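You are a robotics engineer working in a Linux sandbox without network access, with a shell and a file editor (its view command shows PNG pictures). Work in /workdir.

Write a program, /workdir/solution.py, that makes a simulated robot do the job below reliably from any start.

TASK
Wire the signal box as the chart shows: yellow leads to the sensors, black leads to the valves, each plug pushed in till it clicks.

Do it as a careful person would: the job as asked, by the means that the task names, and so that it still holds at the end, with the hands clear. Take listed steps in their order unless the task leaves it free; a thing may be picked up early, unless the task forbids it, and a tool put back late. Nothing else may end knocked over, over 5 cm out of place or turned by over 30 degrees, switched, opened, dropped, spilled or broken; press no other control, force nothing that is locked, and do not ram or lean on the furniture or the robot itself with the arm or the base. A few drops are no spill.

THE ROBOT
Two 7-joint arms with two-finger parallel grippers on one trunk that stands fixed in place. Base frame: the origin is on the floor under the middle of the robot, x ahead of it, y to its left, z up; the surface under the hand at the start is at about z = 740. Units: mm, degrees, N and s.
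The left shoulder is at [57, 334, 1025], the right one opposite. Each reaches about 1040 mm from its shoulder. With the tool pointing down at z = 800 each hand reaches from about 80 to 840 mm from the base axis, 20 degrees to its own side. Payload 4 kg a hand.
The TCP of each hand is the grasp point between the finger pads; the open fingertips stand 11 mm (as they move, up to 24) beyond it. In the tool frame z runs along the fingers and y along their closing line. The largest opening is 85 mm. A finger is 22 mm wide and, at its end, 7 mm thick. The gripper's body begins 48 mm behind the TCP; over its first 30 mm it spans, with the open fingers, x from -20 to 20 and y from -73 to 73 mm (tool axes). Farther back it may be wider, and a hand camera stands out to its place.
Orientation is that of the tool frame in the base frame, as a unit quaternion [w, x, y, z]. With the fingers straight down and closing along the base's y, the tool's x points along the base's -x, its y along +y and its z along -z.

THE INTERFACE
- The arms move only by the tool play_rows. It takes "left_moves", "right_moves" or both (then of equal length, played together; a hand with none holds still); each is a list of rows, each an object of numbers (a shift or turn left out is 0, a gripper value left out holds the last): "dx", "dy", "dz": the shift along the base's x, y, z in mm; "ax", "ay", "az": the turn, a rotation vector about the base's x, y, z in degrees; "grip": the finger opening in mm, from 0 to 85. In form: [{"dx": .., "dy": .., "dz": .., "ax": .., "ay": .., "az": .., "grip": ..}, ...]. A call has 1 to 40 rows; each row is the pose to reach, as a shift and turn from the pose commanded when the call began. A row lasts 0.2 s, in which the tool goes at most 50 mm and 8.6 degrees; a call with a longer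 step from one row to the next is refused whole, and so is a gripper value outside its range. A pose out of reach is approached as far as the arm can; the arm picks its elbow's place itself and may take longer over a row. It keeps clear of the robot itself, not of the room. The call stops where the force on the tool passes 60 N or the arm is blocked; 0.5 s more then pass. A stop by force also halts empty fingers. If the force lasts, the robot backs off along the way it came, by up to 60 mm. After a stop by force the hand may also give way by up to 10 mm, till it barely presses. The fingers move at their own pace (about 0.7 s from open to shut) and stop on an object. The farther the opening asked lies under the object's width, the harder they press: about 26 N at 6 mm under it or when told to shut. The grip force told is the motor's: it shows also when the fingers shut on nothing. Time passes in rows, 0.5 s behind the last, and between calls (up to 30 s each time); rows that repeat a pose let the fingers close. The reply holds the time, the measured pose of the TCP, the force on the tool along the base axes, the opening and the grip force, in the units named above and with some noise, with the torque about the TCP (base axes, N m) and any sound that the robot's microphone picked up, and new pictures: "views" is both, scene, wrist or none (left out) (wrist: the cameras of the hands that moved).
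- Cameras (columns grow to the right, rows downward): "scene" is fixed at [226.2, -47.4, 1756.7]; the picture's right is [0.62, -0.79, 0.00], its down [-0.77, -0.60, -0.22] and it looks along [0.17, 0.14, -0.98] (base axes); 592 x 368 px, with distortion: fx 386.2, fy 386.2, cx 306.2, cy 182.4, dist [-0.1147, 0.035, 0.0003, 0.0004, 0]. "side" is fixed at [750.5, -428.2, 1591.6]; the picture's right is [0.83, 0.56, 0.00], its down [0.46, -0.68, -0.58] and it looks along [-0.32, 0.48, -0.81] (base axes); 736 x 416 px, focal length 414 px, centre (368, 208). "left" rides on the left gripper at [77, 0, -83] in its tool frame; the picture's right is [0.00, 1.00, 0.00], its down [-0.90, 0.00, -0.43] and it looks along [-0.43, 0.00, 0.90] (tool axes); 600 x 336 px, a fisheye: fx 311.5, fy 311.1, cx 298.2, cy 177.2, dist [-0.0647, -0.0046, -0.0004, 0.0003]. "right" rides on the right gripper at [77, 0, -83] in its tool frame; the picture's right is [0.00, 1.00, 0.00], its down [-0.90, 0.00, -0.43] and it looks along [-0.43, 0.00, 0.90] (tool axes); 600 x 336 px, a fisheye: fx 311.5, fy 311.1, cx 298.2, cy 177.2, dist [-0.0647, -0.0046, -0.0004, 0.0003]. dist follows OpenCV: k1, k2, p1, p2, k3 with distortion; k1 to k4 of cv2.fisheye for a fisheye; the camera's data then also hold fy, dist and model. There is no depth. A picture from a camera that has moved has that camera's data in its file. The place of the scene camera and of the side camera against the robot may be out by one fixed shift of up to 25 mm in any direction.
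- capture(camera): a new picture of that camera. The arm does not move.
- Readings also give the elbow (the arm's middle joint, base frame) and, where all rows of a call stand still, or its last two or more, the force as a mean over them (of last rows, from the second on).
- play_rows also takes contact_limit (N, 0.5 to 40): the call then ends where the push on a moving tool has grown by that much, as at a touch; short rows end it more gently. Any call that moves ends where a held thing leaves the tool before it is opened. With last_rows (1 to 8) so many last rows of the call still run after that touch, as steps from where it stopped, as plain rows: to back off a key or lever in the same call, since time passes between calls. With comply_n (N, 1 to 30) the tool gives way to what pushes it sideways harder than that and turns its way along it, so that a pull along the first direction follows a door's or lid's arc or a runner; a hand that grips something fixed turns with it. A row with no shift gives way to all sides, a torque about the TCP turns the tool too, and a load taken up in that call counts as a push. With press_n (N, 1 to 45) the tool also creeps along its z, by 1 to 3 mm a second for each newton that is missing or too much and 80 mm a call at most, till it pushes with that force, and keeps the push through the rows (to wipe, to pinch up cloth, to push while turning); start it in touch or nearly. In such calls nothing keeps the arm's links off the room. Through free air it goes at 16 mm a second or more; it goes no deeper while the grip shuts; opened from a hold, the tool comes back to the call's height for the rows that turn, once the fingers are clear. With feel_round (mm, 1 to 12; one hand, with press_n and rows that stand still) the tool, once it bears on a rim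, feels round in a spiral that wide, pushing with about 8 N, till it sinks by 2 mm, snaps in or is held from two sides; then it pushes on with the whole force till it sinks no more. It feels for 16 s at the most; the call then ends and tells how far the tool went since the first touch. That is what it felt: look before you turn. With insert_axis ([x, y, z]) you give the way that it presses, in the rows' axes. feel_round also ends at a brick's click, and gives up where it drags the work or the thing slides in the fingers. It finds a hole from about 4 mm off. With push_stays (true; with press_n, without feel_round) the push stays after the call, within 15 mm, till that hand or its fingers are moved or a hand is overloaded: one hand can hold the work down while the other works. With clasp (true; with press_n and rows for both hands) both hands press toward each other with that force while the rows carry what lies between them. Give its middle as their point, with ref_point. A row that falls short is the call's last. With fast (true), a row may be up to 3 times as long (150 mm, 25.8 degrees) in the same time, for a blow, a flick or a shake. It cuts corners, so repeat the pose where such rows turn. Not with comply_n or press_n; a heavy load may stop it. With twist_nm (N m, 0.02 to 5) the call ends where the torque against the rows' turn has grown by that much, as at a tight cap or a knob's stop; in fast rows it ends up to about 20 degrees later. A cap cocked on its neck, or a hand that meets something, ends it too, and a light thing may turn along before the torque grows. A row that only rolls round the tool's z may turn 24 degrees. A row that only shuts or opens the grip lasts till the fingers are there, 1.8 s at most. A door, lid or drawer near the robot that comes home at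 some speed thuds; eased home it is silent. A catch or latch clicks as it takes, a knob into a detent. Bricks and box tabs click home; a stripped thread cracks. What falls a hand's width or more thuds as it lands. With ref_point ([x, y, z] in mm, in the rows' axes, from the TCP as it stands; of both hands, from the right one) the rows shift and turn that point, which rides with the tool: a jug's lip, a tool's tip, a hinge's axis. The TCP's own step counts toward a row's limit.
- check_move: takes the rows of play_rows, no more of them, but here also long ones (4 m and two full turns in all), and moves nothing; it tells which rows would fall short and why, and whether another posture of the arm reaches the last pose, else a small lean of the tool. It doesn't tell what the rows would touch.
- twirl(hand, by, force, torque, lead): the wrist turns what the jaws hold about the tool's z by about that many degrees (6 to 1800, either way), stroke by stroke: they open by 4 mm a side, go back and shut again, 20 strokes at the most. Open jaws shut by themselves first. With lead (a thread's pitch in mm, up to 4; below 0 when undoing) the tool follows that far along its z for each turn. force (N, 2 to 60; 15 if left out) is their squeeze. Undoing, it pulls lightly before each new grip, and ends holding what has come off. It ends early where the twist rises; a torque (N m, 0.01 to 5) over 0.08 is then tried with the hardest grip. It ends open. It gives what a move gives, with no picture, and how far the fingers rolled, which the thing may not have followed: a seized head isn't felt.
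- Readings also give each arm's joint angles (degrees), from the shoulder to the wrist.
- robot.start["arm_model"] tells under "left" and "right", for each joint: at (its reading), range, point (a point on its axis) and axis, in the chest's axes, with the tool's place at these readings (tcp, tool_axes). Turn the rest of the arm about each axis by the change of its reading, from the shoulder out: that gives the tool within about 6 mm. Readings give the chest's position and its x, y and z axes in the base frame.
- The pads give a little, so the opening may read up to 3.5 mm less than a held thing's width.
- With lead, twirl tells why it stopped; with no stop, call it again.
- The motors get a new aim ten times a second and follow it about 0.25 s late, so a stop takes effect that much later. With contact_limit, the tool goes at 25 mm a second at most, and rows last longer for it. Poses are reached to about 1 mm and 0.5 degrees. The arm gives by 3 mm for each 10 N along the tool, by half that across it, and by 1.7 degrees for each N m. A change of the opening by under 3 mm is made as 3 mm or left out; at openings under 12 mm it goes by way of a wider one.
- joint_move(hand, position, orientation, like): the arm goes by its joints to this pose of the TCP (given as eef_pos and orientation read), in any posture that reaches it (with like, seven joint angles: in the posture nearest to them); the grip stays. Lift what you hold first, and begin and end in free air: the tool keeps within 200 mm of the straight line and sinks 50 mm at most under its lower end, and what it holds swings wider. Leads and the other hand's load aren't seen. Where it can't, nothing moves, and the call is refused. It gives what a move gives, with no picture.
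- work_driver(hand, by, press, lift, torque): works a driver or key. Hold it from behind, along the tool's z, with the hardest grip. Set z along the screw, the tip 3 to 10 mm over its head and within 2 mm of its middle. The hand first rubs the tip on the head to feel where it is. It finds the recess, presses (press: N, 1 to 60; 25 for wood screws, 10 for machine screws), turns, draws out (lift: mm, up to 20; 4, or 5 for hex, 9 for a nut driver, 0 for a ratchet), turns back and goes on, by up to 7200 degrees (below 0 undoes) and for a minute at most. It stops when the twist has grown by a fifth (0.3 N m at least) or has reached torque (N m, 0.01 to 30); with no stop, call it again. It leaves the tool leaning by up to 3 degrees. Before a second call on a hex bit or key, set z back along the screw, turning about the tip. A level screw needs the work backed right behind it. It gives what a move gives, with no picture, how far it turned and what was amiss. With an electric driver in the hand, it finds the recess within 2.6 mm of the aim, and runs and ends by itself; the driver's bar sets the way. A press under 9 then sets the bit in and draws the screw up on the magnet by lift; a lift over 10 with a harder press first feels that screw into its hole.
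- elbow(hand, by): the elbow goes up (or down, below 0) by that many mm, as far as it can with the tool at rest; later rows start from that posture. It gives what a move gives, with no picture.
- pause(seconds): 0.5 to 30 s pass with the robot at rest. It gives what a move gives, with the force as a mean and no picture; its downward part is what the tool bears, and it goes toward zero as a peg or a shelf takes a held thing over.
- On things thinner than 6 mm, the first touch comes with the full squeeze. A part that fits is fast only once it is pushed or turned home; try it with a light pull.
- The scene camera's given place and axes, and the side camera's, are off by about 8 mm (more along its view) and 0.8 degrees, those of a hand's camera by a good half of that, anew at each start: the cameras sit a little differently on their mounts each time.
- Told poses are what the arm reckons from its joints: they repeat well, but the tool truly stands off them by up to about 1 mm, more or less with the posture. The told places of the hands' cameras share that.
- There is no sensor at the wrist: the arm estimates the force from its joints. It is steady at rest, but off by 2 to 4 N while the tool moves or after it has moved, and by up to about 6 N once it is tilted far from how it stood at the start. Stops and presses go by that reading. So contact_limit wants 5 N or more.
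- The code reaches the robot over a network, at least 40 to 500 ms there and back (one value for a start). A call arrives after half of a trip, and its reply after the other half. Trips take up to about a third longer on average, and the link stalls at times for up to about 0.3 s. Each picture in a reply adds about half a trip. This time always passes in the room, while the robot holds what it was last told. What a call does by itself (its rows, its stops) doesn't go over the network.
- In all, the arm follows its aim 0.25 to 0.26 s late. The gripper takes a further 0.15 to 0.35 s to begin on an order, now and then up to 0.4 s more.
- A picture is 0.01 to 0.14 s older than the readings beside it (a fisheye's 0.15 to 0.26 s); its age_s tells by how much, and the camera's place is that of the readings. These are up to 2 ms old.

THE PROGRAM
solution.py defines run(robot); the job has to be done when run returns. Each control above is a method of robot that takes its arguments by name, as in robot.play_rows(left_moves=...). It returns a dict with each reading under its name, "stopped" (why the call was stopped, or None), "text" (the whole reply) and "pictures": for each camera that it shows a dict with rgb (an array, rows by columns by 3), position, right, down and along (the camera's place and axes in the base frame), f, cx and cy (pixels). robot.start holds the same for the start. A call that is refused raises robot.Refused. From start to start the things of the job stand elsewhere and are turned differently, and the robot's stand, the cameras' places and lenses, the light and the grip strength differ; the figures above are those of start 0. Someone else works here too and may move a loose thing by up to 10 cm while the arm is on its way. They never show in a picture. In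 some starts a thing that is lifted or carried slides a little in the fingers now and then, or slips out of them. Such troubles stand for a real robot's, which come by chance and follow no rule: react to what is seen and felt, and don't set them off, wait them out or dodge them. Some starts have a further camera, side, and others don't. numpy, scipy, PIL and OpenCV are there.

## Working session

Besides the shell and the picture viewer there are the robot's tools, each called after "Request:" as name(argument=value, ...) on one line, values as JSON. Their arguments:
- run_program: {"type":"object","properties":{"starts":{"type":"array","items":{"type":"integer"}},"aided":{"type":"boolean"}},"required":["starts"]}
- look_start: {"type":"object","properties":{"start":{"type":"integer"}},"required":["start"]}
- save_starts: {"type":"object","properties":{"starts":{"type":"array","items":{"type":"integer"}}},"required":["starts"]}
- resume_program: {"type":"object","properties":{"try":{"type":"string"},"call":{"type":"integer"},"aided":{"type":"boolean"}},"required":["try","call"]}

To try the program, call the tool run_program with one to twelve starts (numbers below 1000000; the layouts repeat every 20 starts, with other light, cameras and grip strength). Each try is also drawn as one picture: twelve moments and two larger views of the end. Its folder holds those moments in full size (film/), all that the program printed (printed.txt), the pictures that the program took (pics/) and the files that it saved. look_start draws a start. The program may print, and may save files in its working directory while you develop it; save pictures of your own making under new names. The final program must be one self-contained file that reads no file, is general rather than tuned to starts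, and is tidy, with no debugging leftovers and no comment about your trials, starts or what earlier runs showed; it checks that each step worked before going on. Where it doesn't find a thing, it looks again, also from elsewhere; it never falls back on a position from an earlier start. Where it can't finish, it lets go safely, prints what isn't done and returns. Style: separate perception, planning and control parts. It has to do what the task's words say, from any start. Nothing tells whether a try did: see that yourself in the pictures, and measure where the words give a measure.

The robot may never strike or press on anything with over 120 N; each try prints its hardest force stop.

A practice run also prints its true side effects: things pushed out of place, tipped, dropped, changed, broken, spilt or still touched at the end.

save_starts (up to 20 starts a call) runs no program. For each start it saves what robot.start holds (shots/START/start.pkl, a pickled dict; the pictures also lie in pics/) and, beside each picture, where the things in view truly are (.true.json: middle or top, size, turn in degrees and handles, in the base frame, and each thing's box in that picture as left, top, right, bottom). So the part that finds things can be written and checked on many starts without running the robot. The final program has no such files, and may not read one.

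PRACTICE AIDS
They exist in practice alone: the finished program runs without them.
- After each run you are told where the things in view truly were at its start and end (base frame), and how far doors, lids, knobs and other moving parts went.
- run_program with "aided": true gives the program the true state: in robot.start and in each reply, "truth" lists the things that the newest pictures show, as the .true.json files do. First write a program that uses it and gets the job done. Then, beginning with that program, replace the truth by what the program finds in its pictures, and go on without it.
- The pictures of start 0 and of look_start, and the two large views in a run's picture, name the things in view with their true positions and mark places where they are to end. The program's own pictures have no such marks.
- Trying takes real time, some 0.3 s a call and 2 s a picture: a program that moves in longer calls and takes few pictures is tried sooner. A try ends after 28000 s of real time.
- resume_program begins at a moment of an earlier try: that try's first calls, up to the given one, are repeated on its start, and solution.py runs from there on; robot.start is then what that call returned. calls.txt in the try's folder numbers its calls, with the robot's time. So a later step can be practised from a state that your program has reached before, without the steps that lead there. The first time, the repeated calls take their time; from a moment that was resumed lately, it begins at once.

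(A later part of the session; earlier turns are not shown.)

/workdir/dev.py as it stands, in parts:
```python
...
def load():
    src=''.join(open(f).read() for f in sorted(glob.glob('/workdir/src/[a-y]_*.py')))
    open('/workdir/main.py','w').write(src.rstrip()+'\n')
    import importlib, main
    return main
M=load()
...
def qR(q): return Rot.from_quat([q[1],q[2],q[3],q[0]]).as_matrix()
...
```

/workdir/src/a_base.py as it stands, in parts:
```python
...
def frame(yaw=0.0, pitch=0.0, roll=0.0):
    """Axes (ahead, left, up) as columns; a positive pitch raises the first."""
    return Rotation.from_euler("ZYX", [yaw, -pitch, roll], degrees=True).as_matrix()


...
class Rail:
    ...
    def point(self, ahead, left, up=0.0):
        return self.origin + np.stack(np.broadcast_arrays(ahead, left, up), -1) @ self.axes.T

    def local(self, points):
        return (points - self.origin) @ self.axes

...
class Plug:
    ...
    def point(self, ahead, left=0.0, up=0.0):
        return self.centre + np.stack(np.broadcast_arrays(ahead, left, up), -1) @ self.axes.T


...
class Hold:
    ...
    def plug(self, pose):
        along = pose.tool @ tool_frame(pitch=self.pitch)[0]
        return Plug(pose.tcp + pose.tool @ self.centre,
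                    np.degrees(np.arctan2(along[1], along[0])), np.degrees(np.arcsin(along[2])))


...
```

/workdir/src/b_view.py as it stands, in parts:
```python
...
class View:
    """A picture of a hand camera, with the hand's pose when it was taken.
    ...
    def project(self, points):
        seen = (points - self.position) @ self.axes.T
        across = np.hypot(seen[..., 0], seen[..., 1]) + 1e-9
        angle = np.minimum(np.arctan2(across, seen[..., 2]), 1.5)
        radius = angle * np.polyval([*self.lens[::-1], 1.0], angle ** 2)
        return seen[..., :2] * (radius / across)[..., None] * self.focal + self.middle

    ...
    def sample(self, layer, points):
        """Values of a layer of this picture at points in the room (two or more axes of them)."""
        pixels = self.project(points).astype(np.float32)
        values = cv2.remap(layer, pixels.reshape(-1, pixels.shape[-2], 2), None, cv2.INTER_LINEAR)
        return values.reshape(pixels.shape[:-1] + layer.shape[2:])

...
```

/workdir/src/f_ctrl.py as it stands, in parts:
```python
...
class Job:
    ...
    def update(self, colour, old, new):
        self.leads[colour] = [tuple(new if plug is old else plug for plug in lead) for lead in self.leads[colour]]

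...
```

View /workdir/runs/008_start0/film.png

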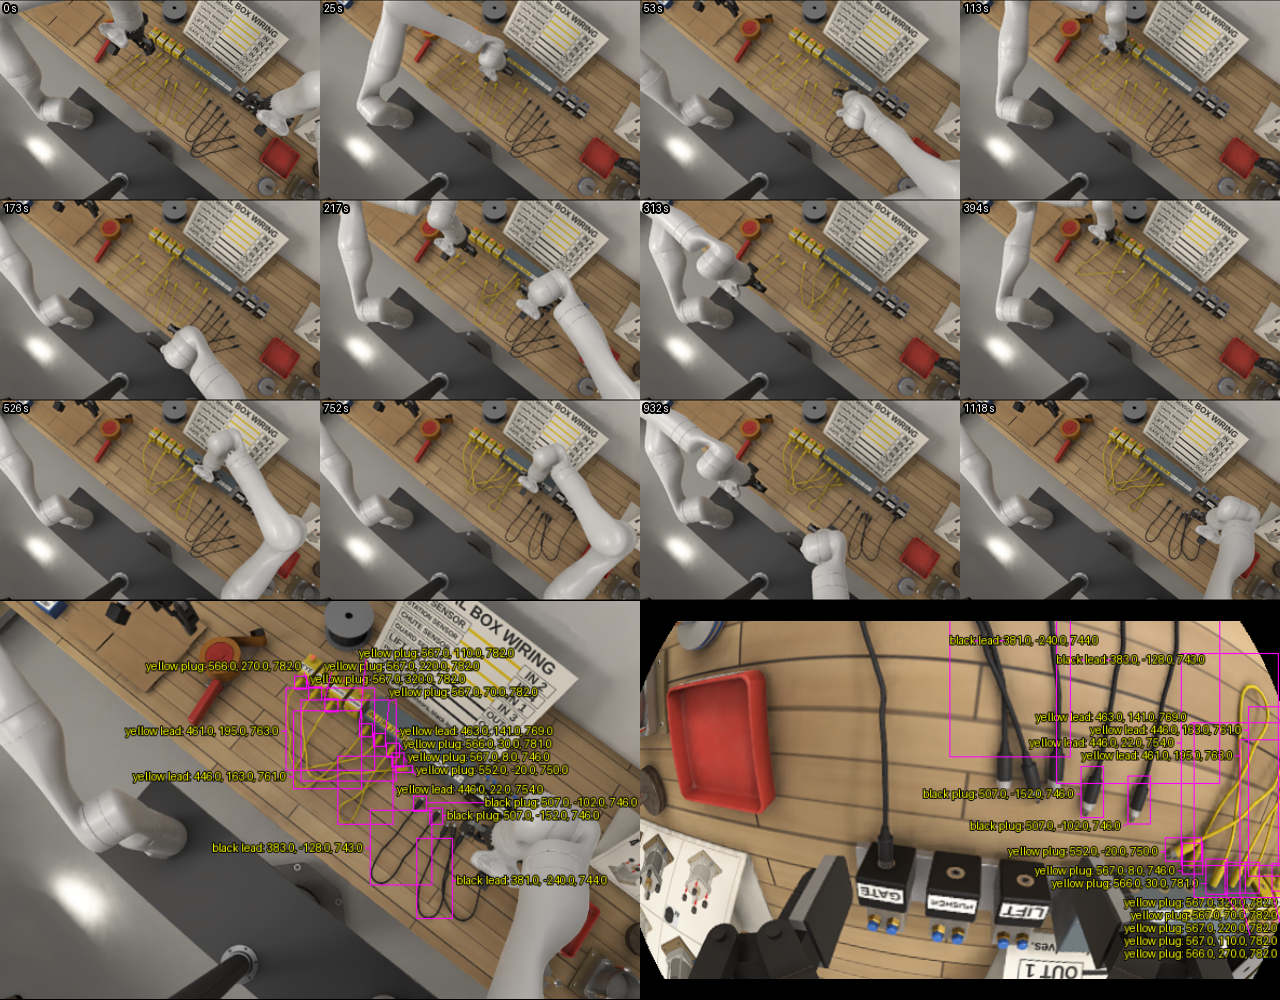

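```bash
cd /workdir && for s in 4 9; do echo "== $s"; cut -c1-130 runs/008_start$s/log.txt | grep -v "width 12" | awk '{k=$2 $3 $8 $9 $10; if (c[$2 $3 $NF $(NF-1)]++<3) print}' | head -48; done; ls -la --time-style=full-iso runs/008_start0 | head -12; ls runs/008_start0/pics/*.png | wc -l
```

```text
== 4
 10 left 0.56 69 [730.5 -60.3 782.4] -0.11
 21 right 0.56 61 [730.1 -58.4 782.0] 0.23
 22 [([(0, 5), (1, 7), (2, 4), (3, 6), (9, 11), (10, 12), (8, 13)], np.float32(0.44381142)), ([(0, 5), (1, 7), (2, 4), (3, 6), (9,
 26 STEP yellow [-122.0 237.0 -35.5] 29.89 1.65 to 2 left
 32 down [-0.1 -0.4 -0.2] [0.1 0.0 0.1] pitch 5.50 1.53
 38 push 2 (0, 0) roll -4 over 4 short -0.04 force 11.40 snap
 45 STEP yellow [-42.0 209.0 -35.5] 19.89 1.19 to 4 left
 51 down [-0.1 -0.2 -0.1] [-0.8 -1.9 -5.3] pitch 8.35 3.25
 58 push 4 (0, 0) roll -8 over 6 short 3.78 force 20.19 
 63 push 4 (0, 2) roll -8 over 6 short -0.42 force 11.58 snap
 70 STEP black [-135.9 -226.0 -35.2] 19.89 1.56 to 12 right
 76 down [0.2 -0.0 0.6] [1.3 0.4 1.7] pitch 2.93 0.89
 83 push 12 (0, 0) roll 0 over 6 short -0.90 force 11.97 snap
 90 STEP black [-136.5 -156.0 -35.2] 9.89 1.36 to 10 right
 93 TROUBLE the plug is not where it was
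 97 STEP black [-101.5 -152.2 -35.2] 19.89 1.34 to 10 right
100 TROUBLE the plug is not where it was
104 STEP black [-94.5 -149.3 -35.2] 19.89 1.41 to 10 right
110 down [-0.3 0.6 0.4] [1.2 -1.1 1.5] pitch 2.58 3.27
115 push 10 (0, 0) roll 4 over 2 short 7.02 force 20.30 
118 push 10 (0, 2) roll 4 over 2 short 7.23 force 20.51 
122 push 10 (0, -2) roll 4 over 4 short 6.73 force 24.00 
125 push 10 (2, 0) roll 4 over 2 short 7.42 force 19.88 
128 push 10 (-2, 0) roll 4 over 2 short 7.04 force 21.17 
142 down [0.2 0.4 3.5] [-3.1 0.4 5.2] pitch 5.53 0.96
149 push 10 (0, 0) roll 4 over 6 short -0.93 force 11.43 snap
156 STEP black [-78.8 -39.4 -35.2] 39.89 1.57 to 9 right
162 down [-0.3 0.2 0.0] [1.4 -0.6 -0.8] pitch 4.67 2.30
169 push 9 (0, 0) roll 4 over 6 short -0.52 force 12.63 snap
176 STEP black [-28.0 -73.0 -35.5] 39.89 1.30 to 11 left
180 TROUBLE the left hand does not get where it is sent
184 STEP black [-28.0 -73.0 -35.5] 39.89 1.33 to 11 left
188 TROUBLE the left hand does not get where it is sent
192 STEP black [-28.0 -73.0 -35.5] 39.89 1.30 to 11 left
196 TROUBLE the left hand does not get where it is sent
== 9
 10 left 0.74 68 [680.6 -109.5 781.9] 0.08
 21 right 0.74 62 [680.7 -110.1 782.2] 0.05
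 22 [([(0, 5), (1, 7), (2, 4), (3, 6), (9, 11), (10, 12), (8, 13)], np.float32(0.3816042)), ([(0, 5), (1, 7), (2, 4), (3, 6), (9, 
 26 STEP yellow [-41.2 76.5 -35.8] 20.08 1.59 to 6 right
 32 down [0.0 0.3 0.1] [-0.7 0.2 0.2] pitch 2.92 0.97
 39 push 6 (0, 0) roll 4 over 6 short -0.20 force 11.86 snap
 46 STEP yellow [-50.0 132.0 -35.5] 20.08 1.58 to 3 left
 52 down [-0.2 -0.2 0.2] [0.7 -0.8 0.1] pitch 3.09 0.80
 59 push 3 (0, 0) roll -4 over 6 short -1.07 force 10.51 snap
 66 STEP yellow [-48.0 252.0 -35.5] 10.08 1.46 to 2 left
 72 down [0.0 0.4 0.2] [1.1 0.8 0.3] pitch 1.63 0.21
 78 push 2 (0, 0) roll 0 over 4 short -0.14 force 10.10 snap
 85 STEP yellow [-63.0 75.0 -35.5] -29.92 1.53 to 4 left
 91 down [0.8 -0.1 -0.1] [0.6 0.8 0.0] pitch 7.46 1.41
 97 push 4 (0, 0) roll -4 over 4 short 0.59 force 10.81 snap
104 STEP yellow [-31.0 375.0 -35.5] -9.92 1.53 to 0 left
110 down [0.3 -0.0 -0.1] [0.3 0.3 -1.4] pitch -2.03 0.01
116 push 0 (0, 0) roll 0 over 4 short -0.38 force 8.78 snap
123 STEP yellow [-23.0 257.0 -35.5] -9.92 1.25 to 5 left
129 down [0.3 0.3 0.5] [0.2 -0.3 0.9] pitch 6.80 3.14
136 push 5 (0, 0) roll -8 over 6 short -1.24 force 11.29 snap
143 STEP yellow [-129.1 -52.5 -35.8] -19.92 1.51 to 7 right
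149 down [0.3 1.4 9.2] [-4.3 1.3 15.8] pitch 1.76 0.37
150 width 4.30
152 TROUBLE the fingers did not close on the barrel
156 STEP yellow [-129.1 -51.5 -35.8] -19.92 1.52 to 7 right
162 down [0.1 2.9 7.3] [-4.2 1.5 13.5] pitch 2.56 0.30
169 push 7 (0, 0) roll 4 over 6 short 4.69 force 21.53 
171 stopped stopped in row 4 (right hand): the held thing left the tool; the commanded pose is now the measured one
178 push 7 (0, 2) roll 4 over 14 short -7.61 force 12.98 
187 push 7 (0, -2) roll 4 over 14 short -7.51 force 14.74 
196 push 7 (2, 0) roll 4 over 14 short -7.81 force 12.74 
205 push 7 (-2, 0) roll 4 over 14 short -7.51 force 13.25 
213 STEP black [-128.1 -78.5 -35.8] -9.92 1.61 to 10 right
219 down [-0.1 -0.3 3.3] [-2.4 -0.4 6.4] pitch -0.67 0.00
226 push 10 (0, 0) roll 0 over 6 short -0.56 force 11.81 snap
233 STEP black [-93.0 -199.5 -35.8] -9.92 1.25 to 12 right
239 down [0.3 0.3 2.3] [-1.1 0.1 4.5] pitch -5.17 0.42
243 push 12 (0, 0) roll 0 over 0 short 11.77 force 20.89 
246 push 12 (0, 2) roll 0 over 2 short 7.57 force 21.12 
248 push 12 (0, -2) roll 0 over 0 short 10.17 force 22.87 
251 push 12 (2, 0) roll 0 over 2 short 6.07 force 19.56 
255 push 12 (-2, 0) roll 0 over 4 short 2.67 force 14.59 snap
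262 STEP yellow [-24.1 -15.5 -35.8] 0.08 1.36 to 7 right
268 down [0.4 0.3 2.2] [-1.3 -1.2 2.8] pitch 1.39 0.42
272 push 7 (0, 0) roll 4 over 0 short 9.22 force 20.25 
276 push 7 (0, 2) roll 4 over 4 short 0.62 force 9.36 snap
283 STEP yellow [-20.0 12.0 -35.5] -9.92 1.14 to 1 left
total 66760
drwxr-xr-x  4 agent agent     4096 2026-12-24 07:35:51.019949923 +0000 .
drwxr-xr-x 14 agent agent     4096 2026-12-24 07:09:46.572020181 +0000 ..
-rw-r--r--  1 agent agent  1993248 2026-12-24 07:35:06.043951943 +0000 calls.pkl
-rw-r--r--  1 agent agent     8017 1970-01-01 00:00:00.000000000 +0000 calls.txt
drwxr-xr-x  2 agent agent     4096 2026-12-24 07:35:50.979949925 +0000 film
-rw-r--r--  1 agent agent  1825928 1970-01-01 00:00:00.000000000 +0000 film.png
-rw-r--r--  1 agent agent     4843 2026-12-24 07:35:06.007951945 +0000 log.txt
-rw-r--r--  1 agent agent 64426396 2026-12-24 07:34:47.567952773 +0000 notes.pkl
drwxr-xr-x  2 agent agent    20480 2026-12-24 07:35:03.545855391 +0000 pics
-rw-r--r--  1 agent agent      633 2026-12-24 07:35:06.047951943 +0000 printed.txt
-rw-r--r--  1 agent agent    50511 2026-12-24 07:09:45.329713849 +0000 solution.py
269
```

```bash
cd /workdir && cat >> dev.py <<'E'
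def thaw(x):
    if isinstance(x,dict):
        k=x.get('kind'); d={a:thaw(b) for a,b in x.items() if a!='kind'}
        if k=='View':
            v=M.View.__new__(M.View); v.__dict__.update(d); v.rgb=cv2.imdecode(d['png'],1).astype(np.float32); return v
        if k: return getattr(M,k)(**{a:b for a,b in d.items() if a in getattr(M,k).__dataclass_fields__})
        return d
    if isinstance(x,(list,tuple)): return type(x)(thaw(v) for v in x)
    return x
def notes(run,tag=None,calls=None):
    with open(f'/workdir/runs/{run}/notes.pkl','rb') as f:
        while True:
            try: n=pickle.load(f)
            except EOFError: return
            if (tag is None or n['tag'] in tag) and (calls is None or n['call'] in calls):
                t=n.pop('truths'); n=thaw(n); n['truths']=t; yield n
def calls(run): return pickle.load(open(f'/workdir/runs/{run}/calls.pkl','rb'))
def topview(views,x0=-330,half=400,h=6.5):
    a,l=np.meshgrid(np.arange(10,x0,-1.),np.arange(half,-half,-1.),indexing='ij'); tot=0;W=1e-12
    for v in views:
        P=v.rail.point(a,l,h-42); r=v.position-P; w=(200*r[...,2]/(r**2).sum(-1))**16*v.sample(v.sharp,P)
        tot=tot+w[...,None]*v.sample(v.balanced,P); W=W+w
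    return np.clip(tot/W[...,None]*[185,150,110],0,255)[...,::-1].astype(np.uint8).copy()
def grid(ims,cols):
    H=max(i.shape[0] for i in ims); W=max(i.shape[1] for i in ims); rows=(len(ims)+cols-1)//cols
    o=np.zeros((H*rows,W*cols,3),np.uint8)
    for k,i in enumerate(ims):
        r,c=divmod(k,cols); o[r*H:r*H+i.shape[0],c*W:c*W+i.shape[1]]=i
    cv2.imwrite('/workdir/tmp/a.png',o)
E
cat > sv.py <<'E'
from dev import *
# sv.py run first last cols
run=sys.argv[1]; a,b=int(sys.argv[2]),int(sys.argv[3]); ims=[]
for n in notes(run,['survey'],range(a,b+1)):
    im=topview(n['views'],-300,390); r=n['views'][0].rail
    for c in M.COLOURS:
        for k,lead in enumerate(n['leads'][c]):
            for p in lead:
                if p is None: continue
                q=r.local(p.centre); cv2.putText(im,str(k)+('?' if p.score==0 else ''),(int(390-q[1])+7,int(10-q[0])+4),0,.45,(255,0,0) if p.socket is None else (0,0,255),2)
    cv2.putText(im,str(n['call']),(3,300),0,.6,(0,0,0),2); ims.append(im)
grid(ims,2)
E
python sv.py 008_start0 0 290
```

```text
(no output)
```

View /workdir/tmp/a.png

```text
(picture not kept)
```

```bash
cd /workdir && cat > cl.py <<'E'
from dev import *
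C=calls(sys.argv[1]); h=sys.argv[2]
for i in range(int(sys.argv[3]),int(sys.argv[4])+1):
    c=C[i-1]; m=c['args'].get(h+'_moves')
    if not m: continue
    r=m[-1]; R=qR(c[h+'_orientation'])@np.diag([-1,1,-1]); e=Rot.from_matrix(R).as_euler('ZYX',degrees=True)
    print(i,c['time'],len(m),[round(r.get(k,0)) for k in('dx','dy','dz','ax','ay','az')],c[h+'_eef_pos'],np.round(e*[1,-1,1]).astype(int).tolist(),'F',c[h+'_wrist_force'],'w',c[h+'_width'],*([np.round(c[h+'_joint angles']).astype(int).tolist()] if len(sys.argv)>5 else []),(c['stopped'] or '')[:70],c.get('heard') or '')
E
python cl.py 008_start0 right 228 236 j; python cl.py 008_start0 right 282 294 j; python - <<'E'
from dev import *
C=calls('008_start0'); print(C[292]['text'][:900]); print(C[292].keys())
E
```

```text
229 735.3 8 [203, -88, -82, 0, 4, 10] [483.5, -188.6, 849.8] [10, 4, 0] F [-2.9, -0.5, 0.3] w 85.2 [-16, 44, -56, 106, 48, 53, 128]  
230 736.9 5 [16, -89, 0, 0, 0, 0] [499.5, -277.1, 850.0] [10, 4, 0] F [-0.2, -0.2, 0.4] w 85.2 [-30, 44, -57, 106, 48, 53, 140]  
231 739.1 3 [-8, 44, -32, -1, 4, -3] [491.6, -232.8, 818.2] [7, 0, 0] F [-2.5, -0.8, -1.7] w 20.4 [-20, 48, -53, 104, 47, 54, 133]  
232 740.7 4 [0, 0, -45, 0, 0, 0] [491.3, -233.1, 776.9] [7, 0, 0] F [0.0, -1.3, 1.9] w 20.4 [-18, 52, -49, 105, 52, 49, 129] stopped in row 4 (right hand): the force on the tool passed its limit  
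233 743.2 6 [0, -1, -13, 0, 0, 0] [493.4, -233.7, 769.0] [7, 0, 0] F [-1.5, -0.8, 12.6] w 25.2 [-17, 52, -48, 106, 53, 48, 128]  
234 746.0 7 [0, 0, 0, 0, 0, 0] [493.4, -232.9, 772.6] [7, 0, 0] F [-3.5, -1.2, 17.9] w 10.4 [-18, 52, -48, 106, 53, 48, 128]  
235 747.0 23 [56, 183, 46, 0, 2, -7] [491.9, -233.6, 803.2] [7, 0, 0] F [-0.2, -0.2, -1.0] w 0.0 [-20, 49, -52, 105, 49, 51, 131] stopped in row 3 (right hand): the held thing left the tool; the comma 
236 750.0 12 [56, 183, 6, 0, 2, -7] [547.1, -50.0, 810.1] [0, -2, 0] F [-0.2, -2.1, -0.3] w 0.0 [6, 59, -48, 76, 43, 66, 122]  
282 819.5 11 [-32, 2, 0, 0, 0, 0] [547.4, -50.4, 809.8] [0, -2, 0] F [-1.2, -2.1, -0.2] w 0.0 [6, 58, -48, 76, 42, 66, 122]  
283 823.3 16 [-56, -183, -45, 0, -2, 7] [491.2, -232.1, 775.8] [7, 0, 0] F [-5.7, -2.4, 23.2] w 0.0 [-17, 51, -48, 106, 52, 48, 129]  
284 824.1 1 [0, -2, -11, 0, 0, 0] [491.3, -232.4, 775.7] [7, 0, 0] F [-13.0, -3.5, 48.6] w 0.0 [-17, 51, -48, 106, 52, 48, 129]  
285 825.1 1 [0, -1, -11, 0, 0, 0] [492.3, -232.0, 776.3] [7, 0, 0] F [-1.7, -1.8, 6.2] w 0.0 [-17, 51, -48, 106, 52, 48, 129] stopped in row 1 (right hand): the force on the tool passed its limit  
286 827.6 9 [-23, 132, 156, 1, -8, -7] [468.5, -101.1, 930.8] [0, 8, 0] F [-0.7, -1.6, -0.5] w 85.2 [-4, 35, -55, 98, 39, 60, 115]  
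287 829.6 7 [0, -180, 0, 0, 0, 0] [468.3, -281.0, 931.2] [0, 8, 0] F [-1.6, 0.4, -1.9] w 85.2 [-36, 30, -62, 109, 36, 54, 138]  
288 832.0 7 [-188, 0, 0, 0, 0, 0] [281.1, -281.2, 930.8] [0, 8, 0] F [0.5, -1.2, 0.4] w 85.2 [-83, 19, -112, 136, 29, 48, 131]  
289 834.5 7 [0, 180, 0, 0, 0, 0] [280.8, -100.5, 930.5] [0, 8, 0] F [-1.4, -1.9, 1.2] w 85.2 [-74, -17, -110, 122, -16, 46, 153]  
291 855.4 8 [206, -87, -82, 0, 4, 10] [486.2, -186.4, 849.2] [10, 4, -1] F [-2.4, -1.4, -0.5] w 85.2 [-160, -31, -175, 106, -2, 39, 175]  
292 856.2 5 [16, -89, 0, 0, 0, 0] [486.1, -186.4, 849.3] [10, 4, -1] F [-2.2, -1.4, -0.4] w 85.2 [-160, -31, -175, 106, -2, 39, 175]  
293 857.1 5 [16, -90, 1, 1, 0, 1] [488.7, -204.9, 850.4] [9, 4, -2] F [-0.1, 0.9, 1.0] w 85.2 [-162, -30, -175, 107, -1, 40, 176]  
294 857.9 4 [13, -71, 0, 2, 0, 1] [490.4, -214.9, 849.4] [9, 4, -2] F [-1.1, -1.0, 0.2] w 85.2 [-162, -30, -174, 107, 0, 39, 176]  
time: 857.1
left_eef_pos: [419.0, 479.2, 1080.1]
left_orientation: [0.0, -0.002, 1.0, 0.0]
left_wrist_force: [1.4, 2.4, 0.7]
left_torque: [-0.19, 0.24, 0.03]
left_width: 85.2
left_grip_force: 0.1
left_joint angles: [-69.5, 49.8, -107.5, 86.7, 49.1, 105.4, 150.3]
left_elbow: [159.0, 631.9, 1301.1]
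right_eef_pos: [488.7, -204.9, 850.4]
right_orientation: [0.035, -0.078, 0.996, -0.011]
right_wrist_force: [-0.1, 0.9, 1.0]
right_torque: [-0.33, -0.11, -0.14]
right_width: 85.2
right_grip_force: 0.0
right_joint angles: [-162.1, -30.2, -175.1, 106.6, -0.8, 39.5, 175.8]
right_elbow: [257.0, -248.1, 1388.2]
right hand out of reach, approached as far as the arm can: row 1 (row 1: joint 3, 7 at its end (1 is at the shoulder); short by 13.0 mm and 1.0 degrees)
right joints allow a turn about the tool's z of: [360.0, 0.0]
chest position: [0.2, 0.0, 1024.8]
chest axes: [[1.0, 0.0, 0.0], [0.0, 1.0, 0.0]
dict_keys(['stopped', 'text', 'time', 'left_eef_pos', 'left_orientation', 'left_wrist_force', 'left_torque', 'left_width', 'left_grip_force', 'left_joint angles', 'left_elbow', 'right_eef_pos', 'right_orientation', 'right_wrist_force', 'right_torque', 'right_width', 'right_grip_force', 'right_joint angles', 'right_elbow', 'right hand out of reach, approached as far as the arm can', "right joints allow a turn about the tool's z of", 'chest position', 'chest axes', 'stops so far', 'truth', 'args'])
```

```bash
cd /workdir && cat > ih.py <<'E'
from dev import *
# ih.py tag run:call ...   crops of in-hand pictures
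ims=[]
for a in sys.argv[2:]:
    run,cs=a.split(':'); cs=[int(c) for c in cs.split(',')]
    for n in notes(run,sys.argv[1].split(','),cs):
        for v in n['views']:
            if n['tag']=='close': c=v.project(n['seen'].centre).astype(int); x0,y0=c[0]-55,c[1]-75
            else: x0,y0=int(v.middle[0])-55,336-150
            im=v.rgb[max(y0,0):y0+150,max(x0,0):x0+110][::-1,::-1,::-1]
            im=cv2.resize(255*(im/255)**.75,None,fx=2.6,fy=2.6,interpolation=cv2.INTER_CUBIC).clip(0,255).astype(np.uint8)
            cv2.putText(im,run[-3:]+' %d'%n['call'],(3,15),0,.5,(0,0,255),1); ims.append(im)
grid(ims,6)
E
python - <<'E'
from dev import *
for r in ('008_start4','008_start9'): print([(n['tag'][0],n['call']) for n in notes(r,['gripped','before'])])
E
python ih.py gripped,before 008_start4:33,34,52,53,77,78,111,112,143,144 008_start9:163,164,220,221,240,241,269,270
```

```text
[('g', 33), ('b', 34), ('g', 52), ('b', 53), ('g', 77), ('b', 78), ('g', 111), ('b', 112), ('g', 143), ('b', 144), ('g', 163), ('b', 164)]
[('g', 33), ('b', 34), ('g', 53), ('b', 54), ('g', 73), ('b', 74), ('g', 92), ('b', 93), ('g', 111), ('b', 112), ('g', 130), ('b', 131), ('g', 150), ('g', 163), ('b', 164), ('g', 220), ('b', 221), ('g', 240), ('b', 241), ('g', 269), ('b', 270), ('g', 290), ('g', 303), ('b', 305), ('g', 366), ('b', 367), ('g', 427), ('b', 428), ('g', 446), ('b', 447), ('g', 465), ('b', 466)]
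```

View /workdir/tmp/a.png

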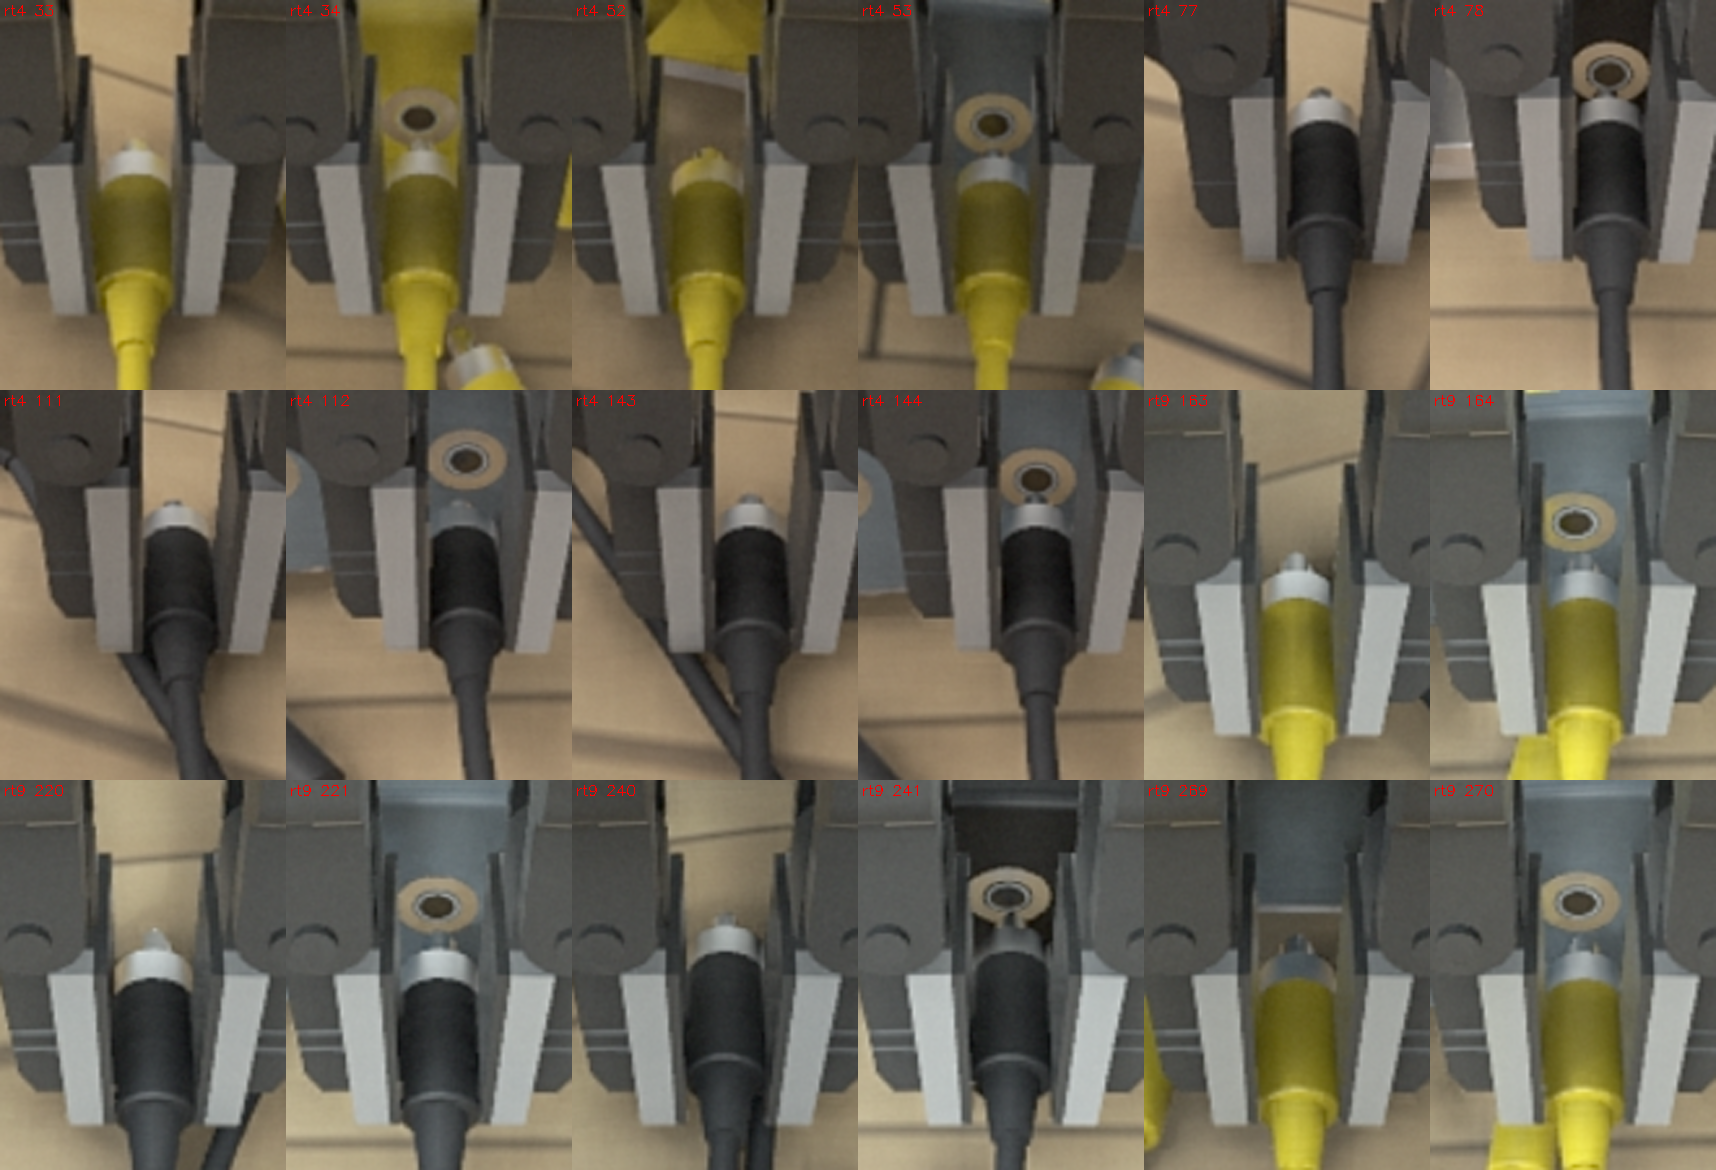

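```bash
cd /workdir && cat >> dev.py <<'E'
def true_plug(truths,near,maxd=15):
    best=None
    for T in truths[::-1]:
        for t in T or []:
            if 'plug' in t['name']:
                d=np.linalg.norm(np.array(t['centre'])-near)
                if d<maxd and (best is None or d<best[0]-1e-9): best=(d,t)
        if best: return best[1]
E
cat > t5.py <<'E'
from dev import *
for r in ('008_start0','008_start4','008_start9'):
    seen=set()
    for n in notes(r,['close','gripped','before']):
        if n['tag']=='close':
            p=n['seen']; t=true_plug(n['truths'],p.centre)
            if t is None: print(r[-1],n['call'],'none',round(p.score,2)); continue
            e=(p.point(2.5)-t['centre'])@M.frame(p.yaw)
            print(); print(r[-1],n['call'],n['colour'][0],'err',np.round(e,1),'yaw %.1f'%((p.yaw-t['yaw']+180)%180-90),'pitch %.1f'%p.pitch,t.get('tilt'),t['foot_top_z'],'sc %.2f'%p.score,end=' | ')
        else:
            v=n['views'][0]; p=n['hold'].plug(v.pose); t=true_plug(n['truths'][-1:],p.centre)
            if t: print(n['tag'][0],np.round((p.point(2.5)-t['centre'])@M.frame(p.yaw),1),t.get('tilt'),end=' ')
print(v.focal)
E
python t5.py
```

```text
0 29 y err [-0.5  1.1  1.2] yaw 0.4 pitch 1.3 90 [740.0, 753.0] sc 0.91 | g [-0.9  0.8  1. ] 90 b [-0.9  0.1  0.8] 89 
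0 49 y err [-1.3 -0.   1. ] yaw 1.1 pitch 1.0 90 [739.0, 754.0] sc 0.70 | g [-1.2  0.   1.5] 92 b [-0.9 -0.1  0.8] 90 
0 77 y err [-0.3  0.5 -0.1] yaw 0.5 pitch 1.5 90 [740.0, 753.0] sc 0.92 | g [-0.1  0.  -0.4] 90 b [-0.8  0.1  0.1] 89 
0 97 y err [-0.5  1.3  0.1] yaw 0.7 pitch 1.2 90 [738.0, 755.0] sc 0.94 | g [-0.3  0.2 -0.1] 91 b [0.2 0.2 0.2] 90 
0 117 y err [-0.5  0.2  0.5] yaw 0.0 pitch 0.3 90 [740.0, 753.0] sc 0.95 | g [-1.1  0.5 -0.3] 90 b [-1.3  0.2 -0.1] 90 
0 137 y err [-1.6  0.7  0.1] yaw -0.4 pitch 1.5 90 [739.0, 754.0] sc 0.93 | g [-1.4  0.4  0.2] 90 b [-0.3  0.2  1.1] 89 
0 156 y err [-1.2  0.1  1.6] yaw 0.5 pitch 1.2 90 [740.0, 753.0] sc 0.90 | g [-1.5 -0.3  0.6] 90 b [-1.  -0.   1.3] 89 
0 176 y err [-0.2 -0.   1. ] yaw -0.4 pitch -2.2 90 [739.0, 754.0] sc 0.55 | g [-1.2  0.2  9. ] 90 
0 191 y err [-0.8  1.   0.1] yaw 0.1 pitch 0.4 90 [740.0, 753.0] sc 0.90 | g [-0.8  0.9  0.2] 90 b [-1.2 -0.3  0.4] 90 0 210 none 0.86
0 230 none 0.54

4 29 y err [-1.1 -0.2  0.8] yaw 0.4 pitch 0.5 90 [740.0, 753.0] sc 0.92 | g [-0.8  0.3 -0.2] 90 b [-1.   0.7  0.6] 89 
4 48 y err [-0.4  0.1  1.2] yaw 0.1 pitch -0.3 90 [739.0, 754.0] sc 0.91 | g [-1.6  0.3  1.2] 90 b [-1.5  0.   1.7] 91 4 73 none 0.82
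4 93 none 0.32
4 100 none 0.37
4 107 none 0.54
4 139 none 0.78

4 159 b err [-0.3  0.8 -0.7] yaw 0.1 pitch 1.3 90 [740.0, 753.0] sc 0.79 | g [-0.3  1.1 -0.6] 90 b [-1.7  0.8  0.2] 89 
9 29 y err [-0.8 -0.   0.4] yaw 0.9 pitch 1.1 90 [740.0, 753.0] sc 0.92 | g [-0.5  0.2 -0.5] 90 b [-1.3  0.3  0.2] 89 
9 49 y err [-0.8  0.9 -0.8] yaw 0.3 pitch 0.9 90 [740.0, 753.0] sc 0.94 | g [-0.4 -0.1 -0.5] 90 b [-0.4 -0.4 -1. ] 89 
9 69 y err [-1.1  0.7  1.2] yaw 0.6 pitch 0.4 90 [740.0, 753.0] sc 0.94 | g [-1.2  0.1  0.6] 90 b [-1.5 -0.2  0.7] 90 
9 88 y err [-2.5  0.1  0.6] yaw -1.0 pitch -1.5 90 [739.0, 754.0] sc 0.93 | g [-1.7  0.5  1.6] 90 b [-1.7 -0.1  1.2] 92 
9 107 y err [-1.4  0.8  0.4] yaw -0.0 pitch 2.0 90 [740.0, 753.0] sc 0.95 | g [-0.9 -0.   0.4] 90 b [-1.3  0.3  0.3] 88 
9 126 y err [-0.   0.9 -0.9] yaw -0.1 pitch 1.2 90 [739.0, 754.0] sc 0.84 | g [ 0.4  0.3 -0.2] 91 b [-0.4 -0.2 -0.9] 90 
9 146 y err [-0.6  0.2  1.7] yaw -0.6 pitch 0.2 90 [740.0, 753.0] sc 0.93 | g [-2.5 -0.1 10.3] 90 
9 159 y err [-1.5 -0.4  2.2] yaw -0.7 pitch -0.6 90 [740.0, 753.0] sc 0.94 | g [-1.9  0.3  5.4] 90 b [-2.  -0.4  1.8] 91 
9 216 b err [-0.1 -0.5 -0. ] yaw 1.0 pitch 0.7 90 [740.0, 753.0] sc 0.85 | g [-0.3  0.1  1.9] 91 b [-0.2 -0.1 -0.5] 90 
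9 236 b err [-1.6 -1.7  0.8] yaw 21.3 pitch 7.2 90 [739.0, 754.0] sc 0.48 | g [-5.1  0.7  0.4] 89 b [-6.9 -0.3 -1.2] 81 
9 265 y err [-2.2 -0.2  1.7] yaw 0.4 pitch 0.6 90 [740.0, 753.0] sc 0.91 | g [-1.8 -0.1  4. ] 90 b [-2.5 -0.7  1.8] 89 
9 286 y err [-2.   1.   0.7] yaw -0.0 pitch -0.4 90 [740.0, 753.0] sc 0.79 | g [-3.7 12.6  4.8] 91 
9 299 y err [-1.1 -0.1  0.8] yaw 1.3 pitch 1.7 90 [740.0, 753.0] sc 0.79 | g [-1.2  1.   6.7] 91 
9 362 y err [-1.  0.  2.] yaw 0.1 pitch 0.5 90 [740.0, 753.0] sc 0.93 | g [-1.3  0.1  4.1] 90 
9 423 y err [-1.1  1.   0.1] yaw 0.8 pitch -1.3 89 [738.0, 756.0] sc 0.90 | g [-0.7  0.3  0.1] 89 b [-1.3 -0.  -0.1] 90 9 442 none 0.78
9 461 none 0.61
[311.5 311.1]
```

```bash
cd /workdir && cat > sv.py <<'E'
from dev import *
# sv.py cols run:call,call[:centre] ...   (top views of surveys)
ims=[]
for a in sys.argv[2:]:
  run,cs,*rest=a.split(':'); cs=range(*map(int,cs.split('-'))) if '-' in cs else [int(c) for c in cs.split(',')]
  for n in notes(run,['survey'],cs):
    im=topview(n['views'],-300,450); r=n['views'][0].rail
    for c in n['leads']:
        for k,lead in enumerate(n['leads'][c]):
            for p in lead:
                if p is None: continue
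                q=r.local(p.centre); cv2.putText(im,str(k)+('?' if p.score==0 else ''),(int(450-q[1])+7,int(10-q[0])+4),0,.4,(255,0,0) if p.socket is None else (0,0,255),1)
    mid=int(rest[0]) if rest else {'yellow':170,'black':-170}.get(n.get('colour'))
    if mid is not None: im=im[:,450-mid-250:450-mid+250].copy()
    cv2.putText(im,run.split('start')[1]+':%d'%n['call'],(3,300),0,.5,(0,0,0),1); ims.append(im)
grid(ims,int(sys.argv[1]))
E
python sv.py 3 008_start4:70,90,97,104,156,176:-170 008_start9:143,213,233,262,283:-100 008_start9:290-430:-50
```

```text
(no output)
```

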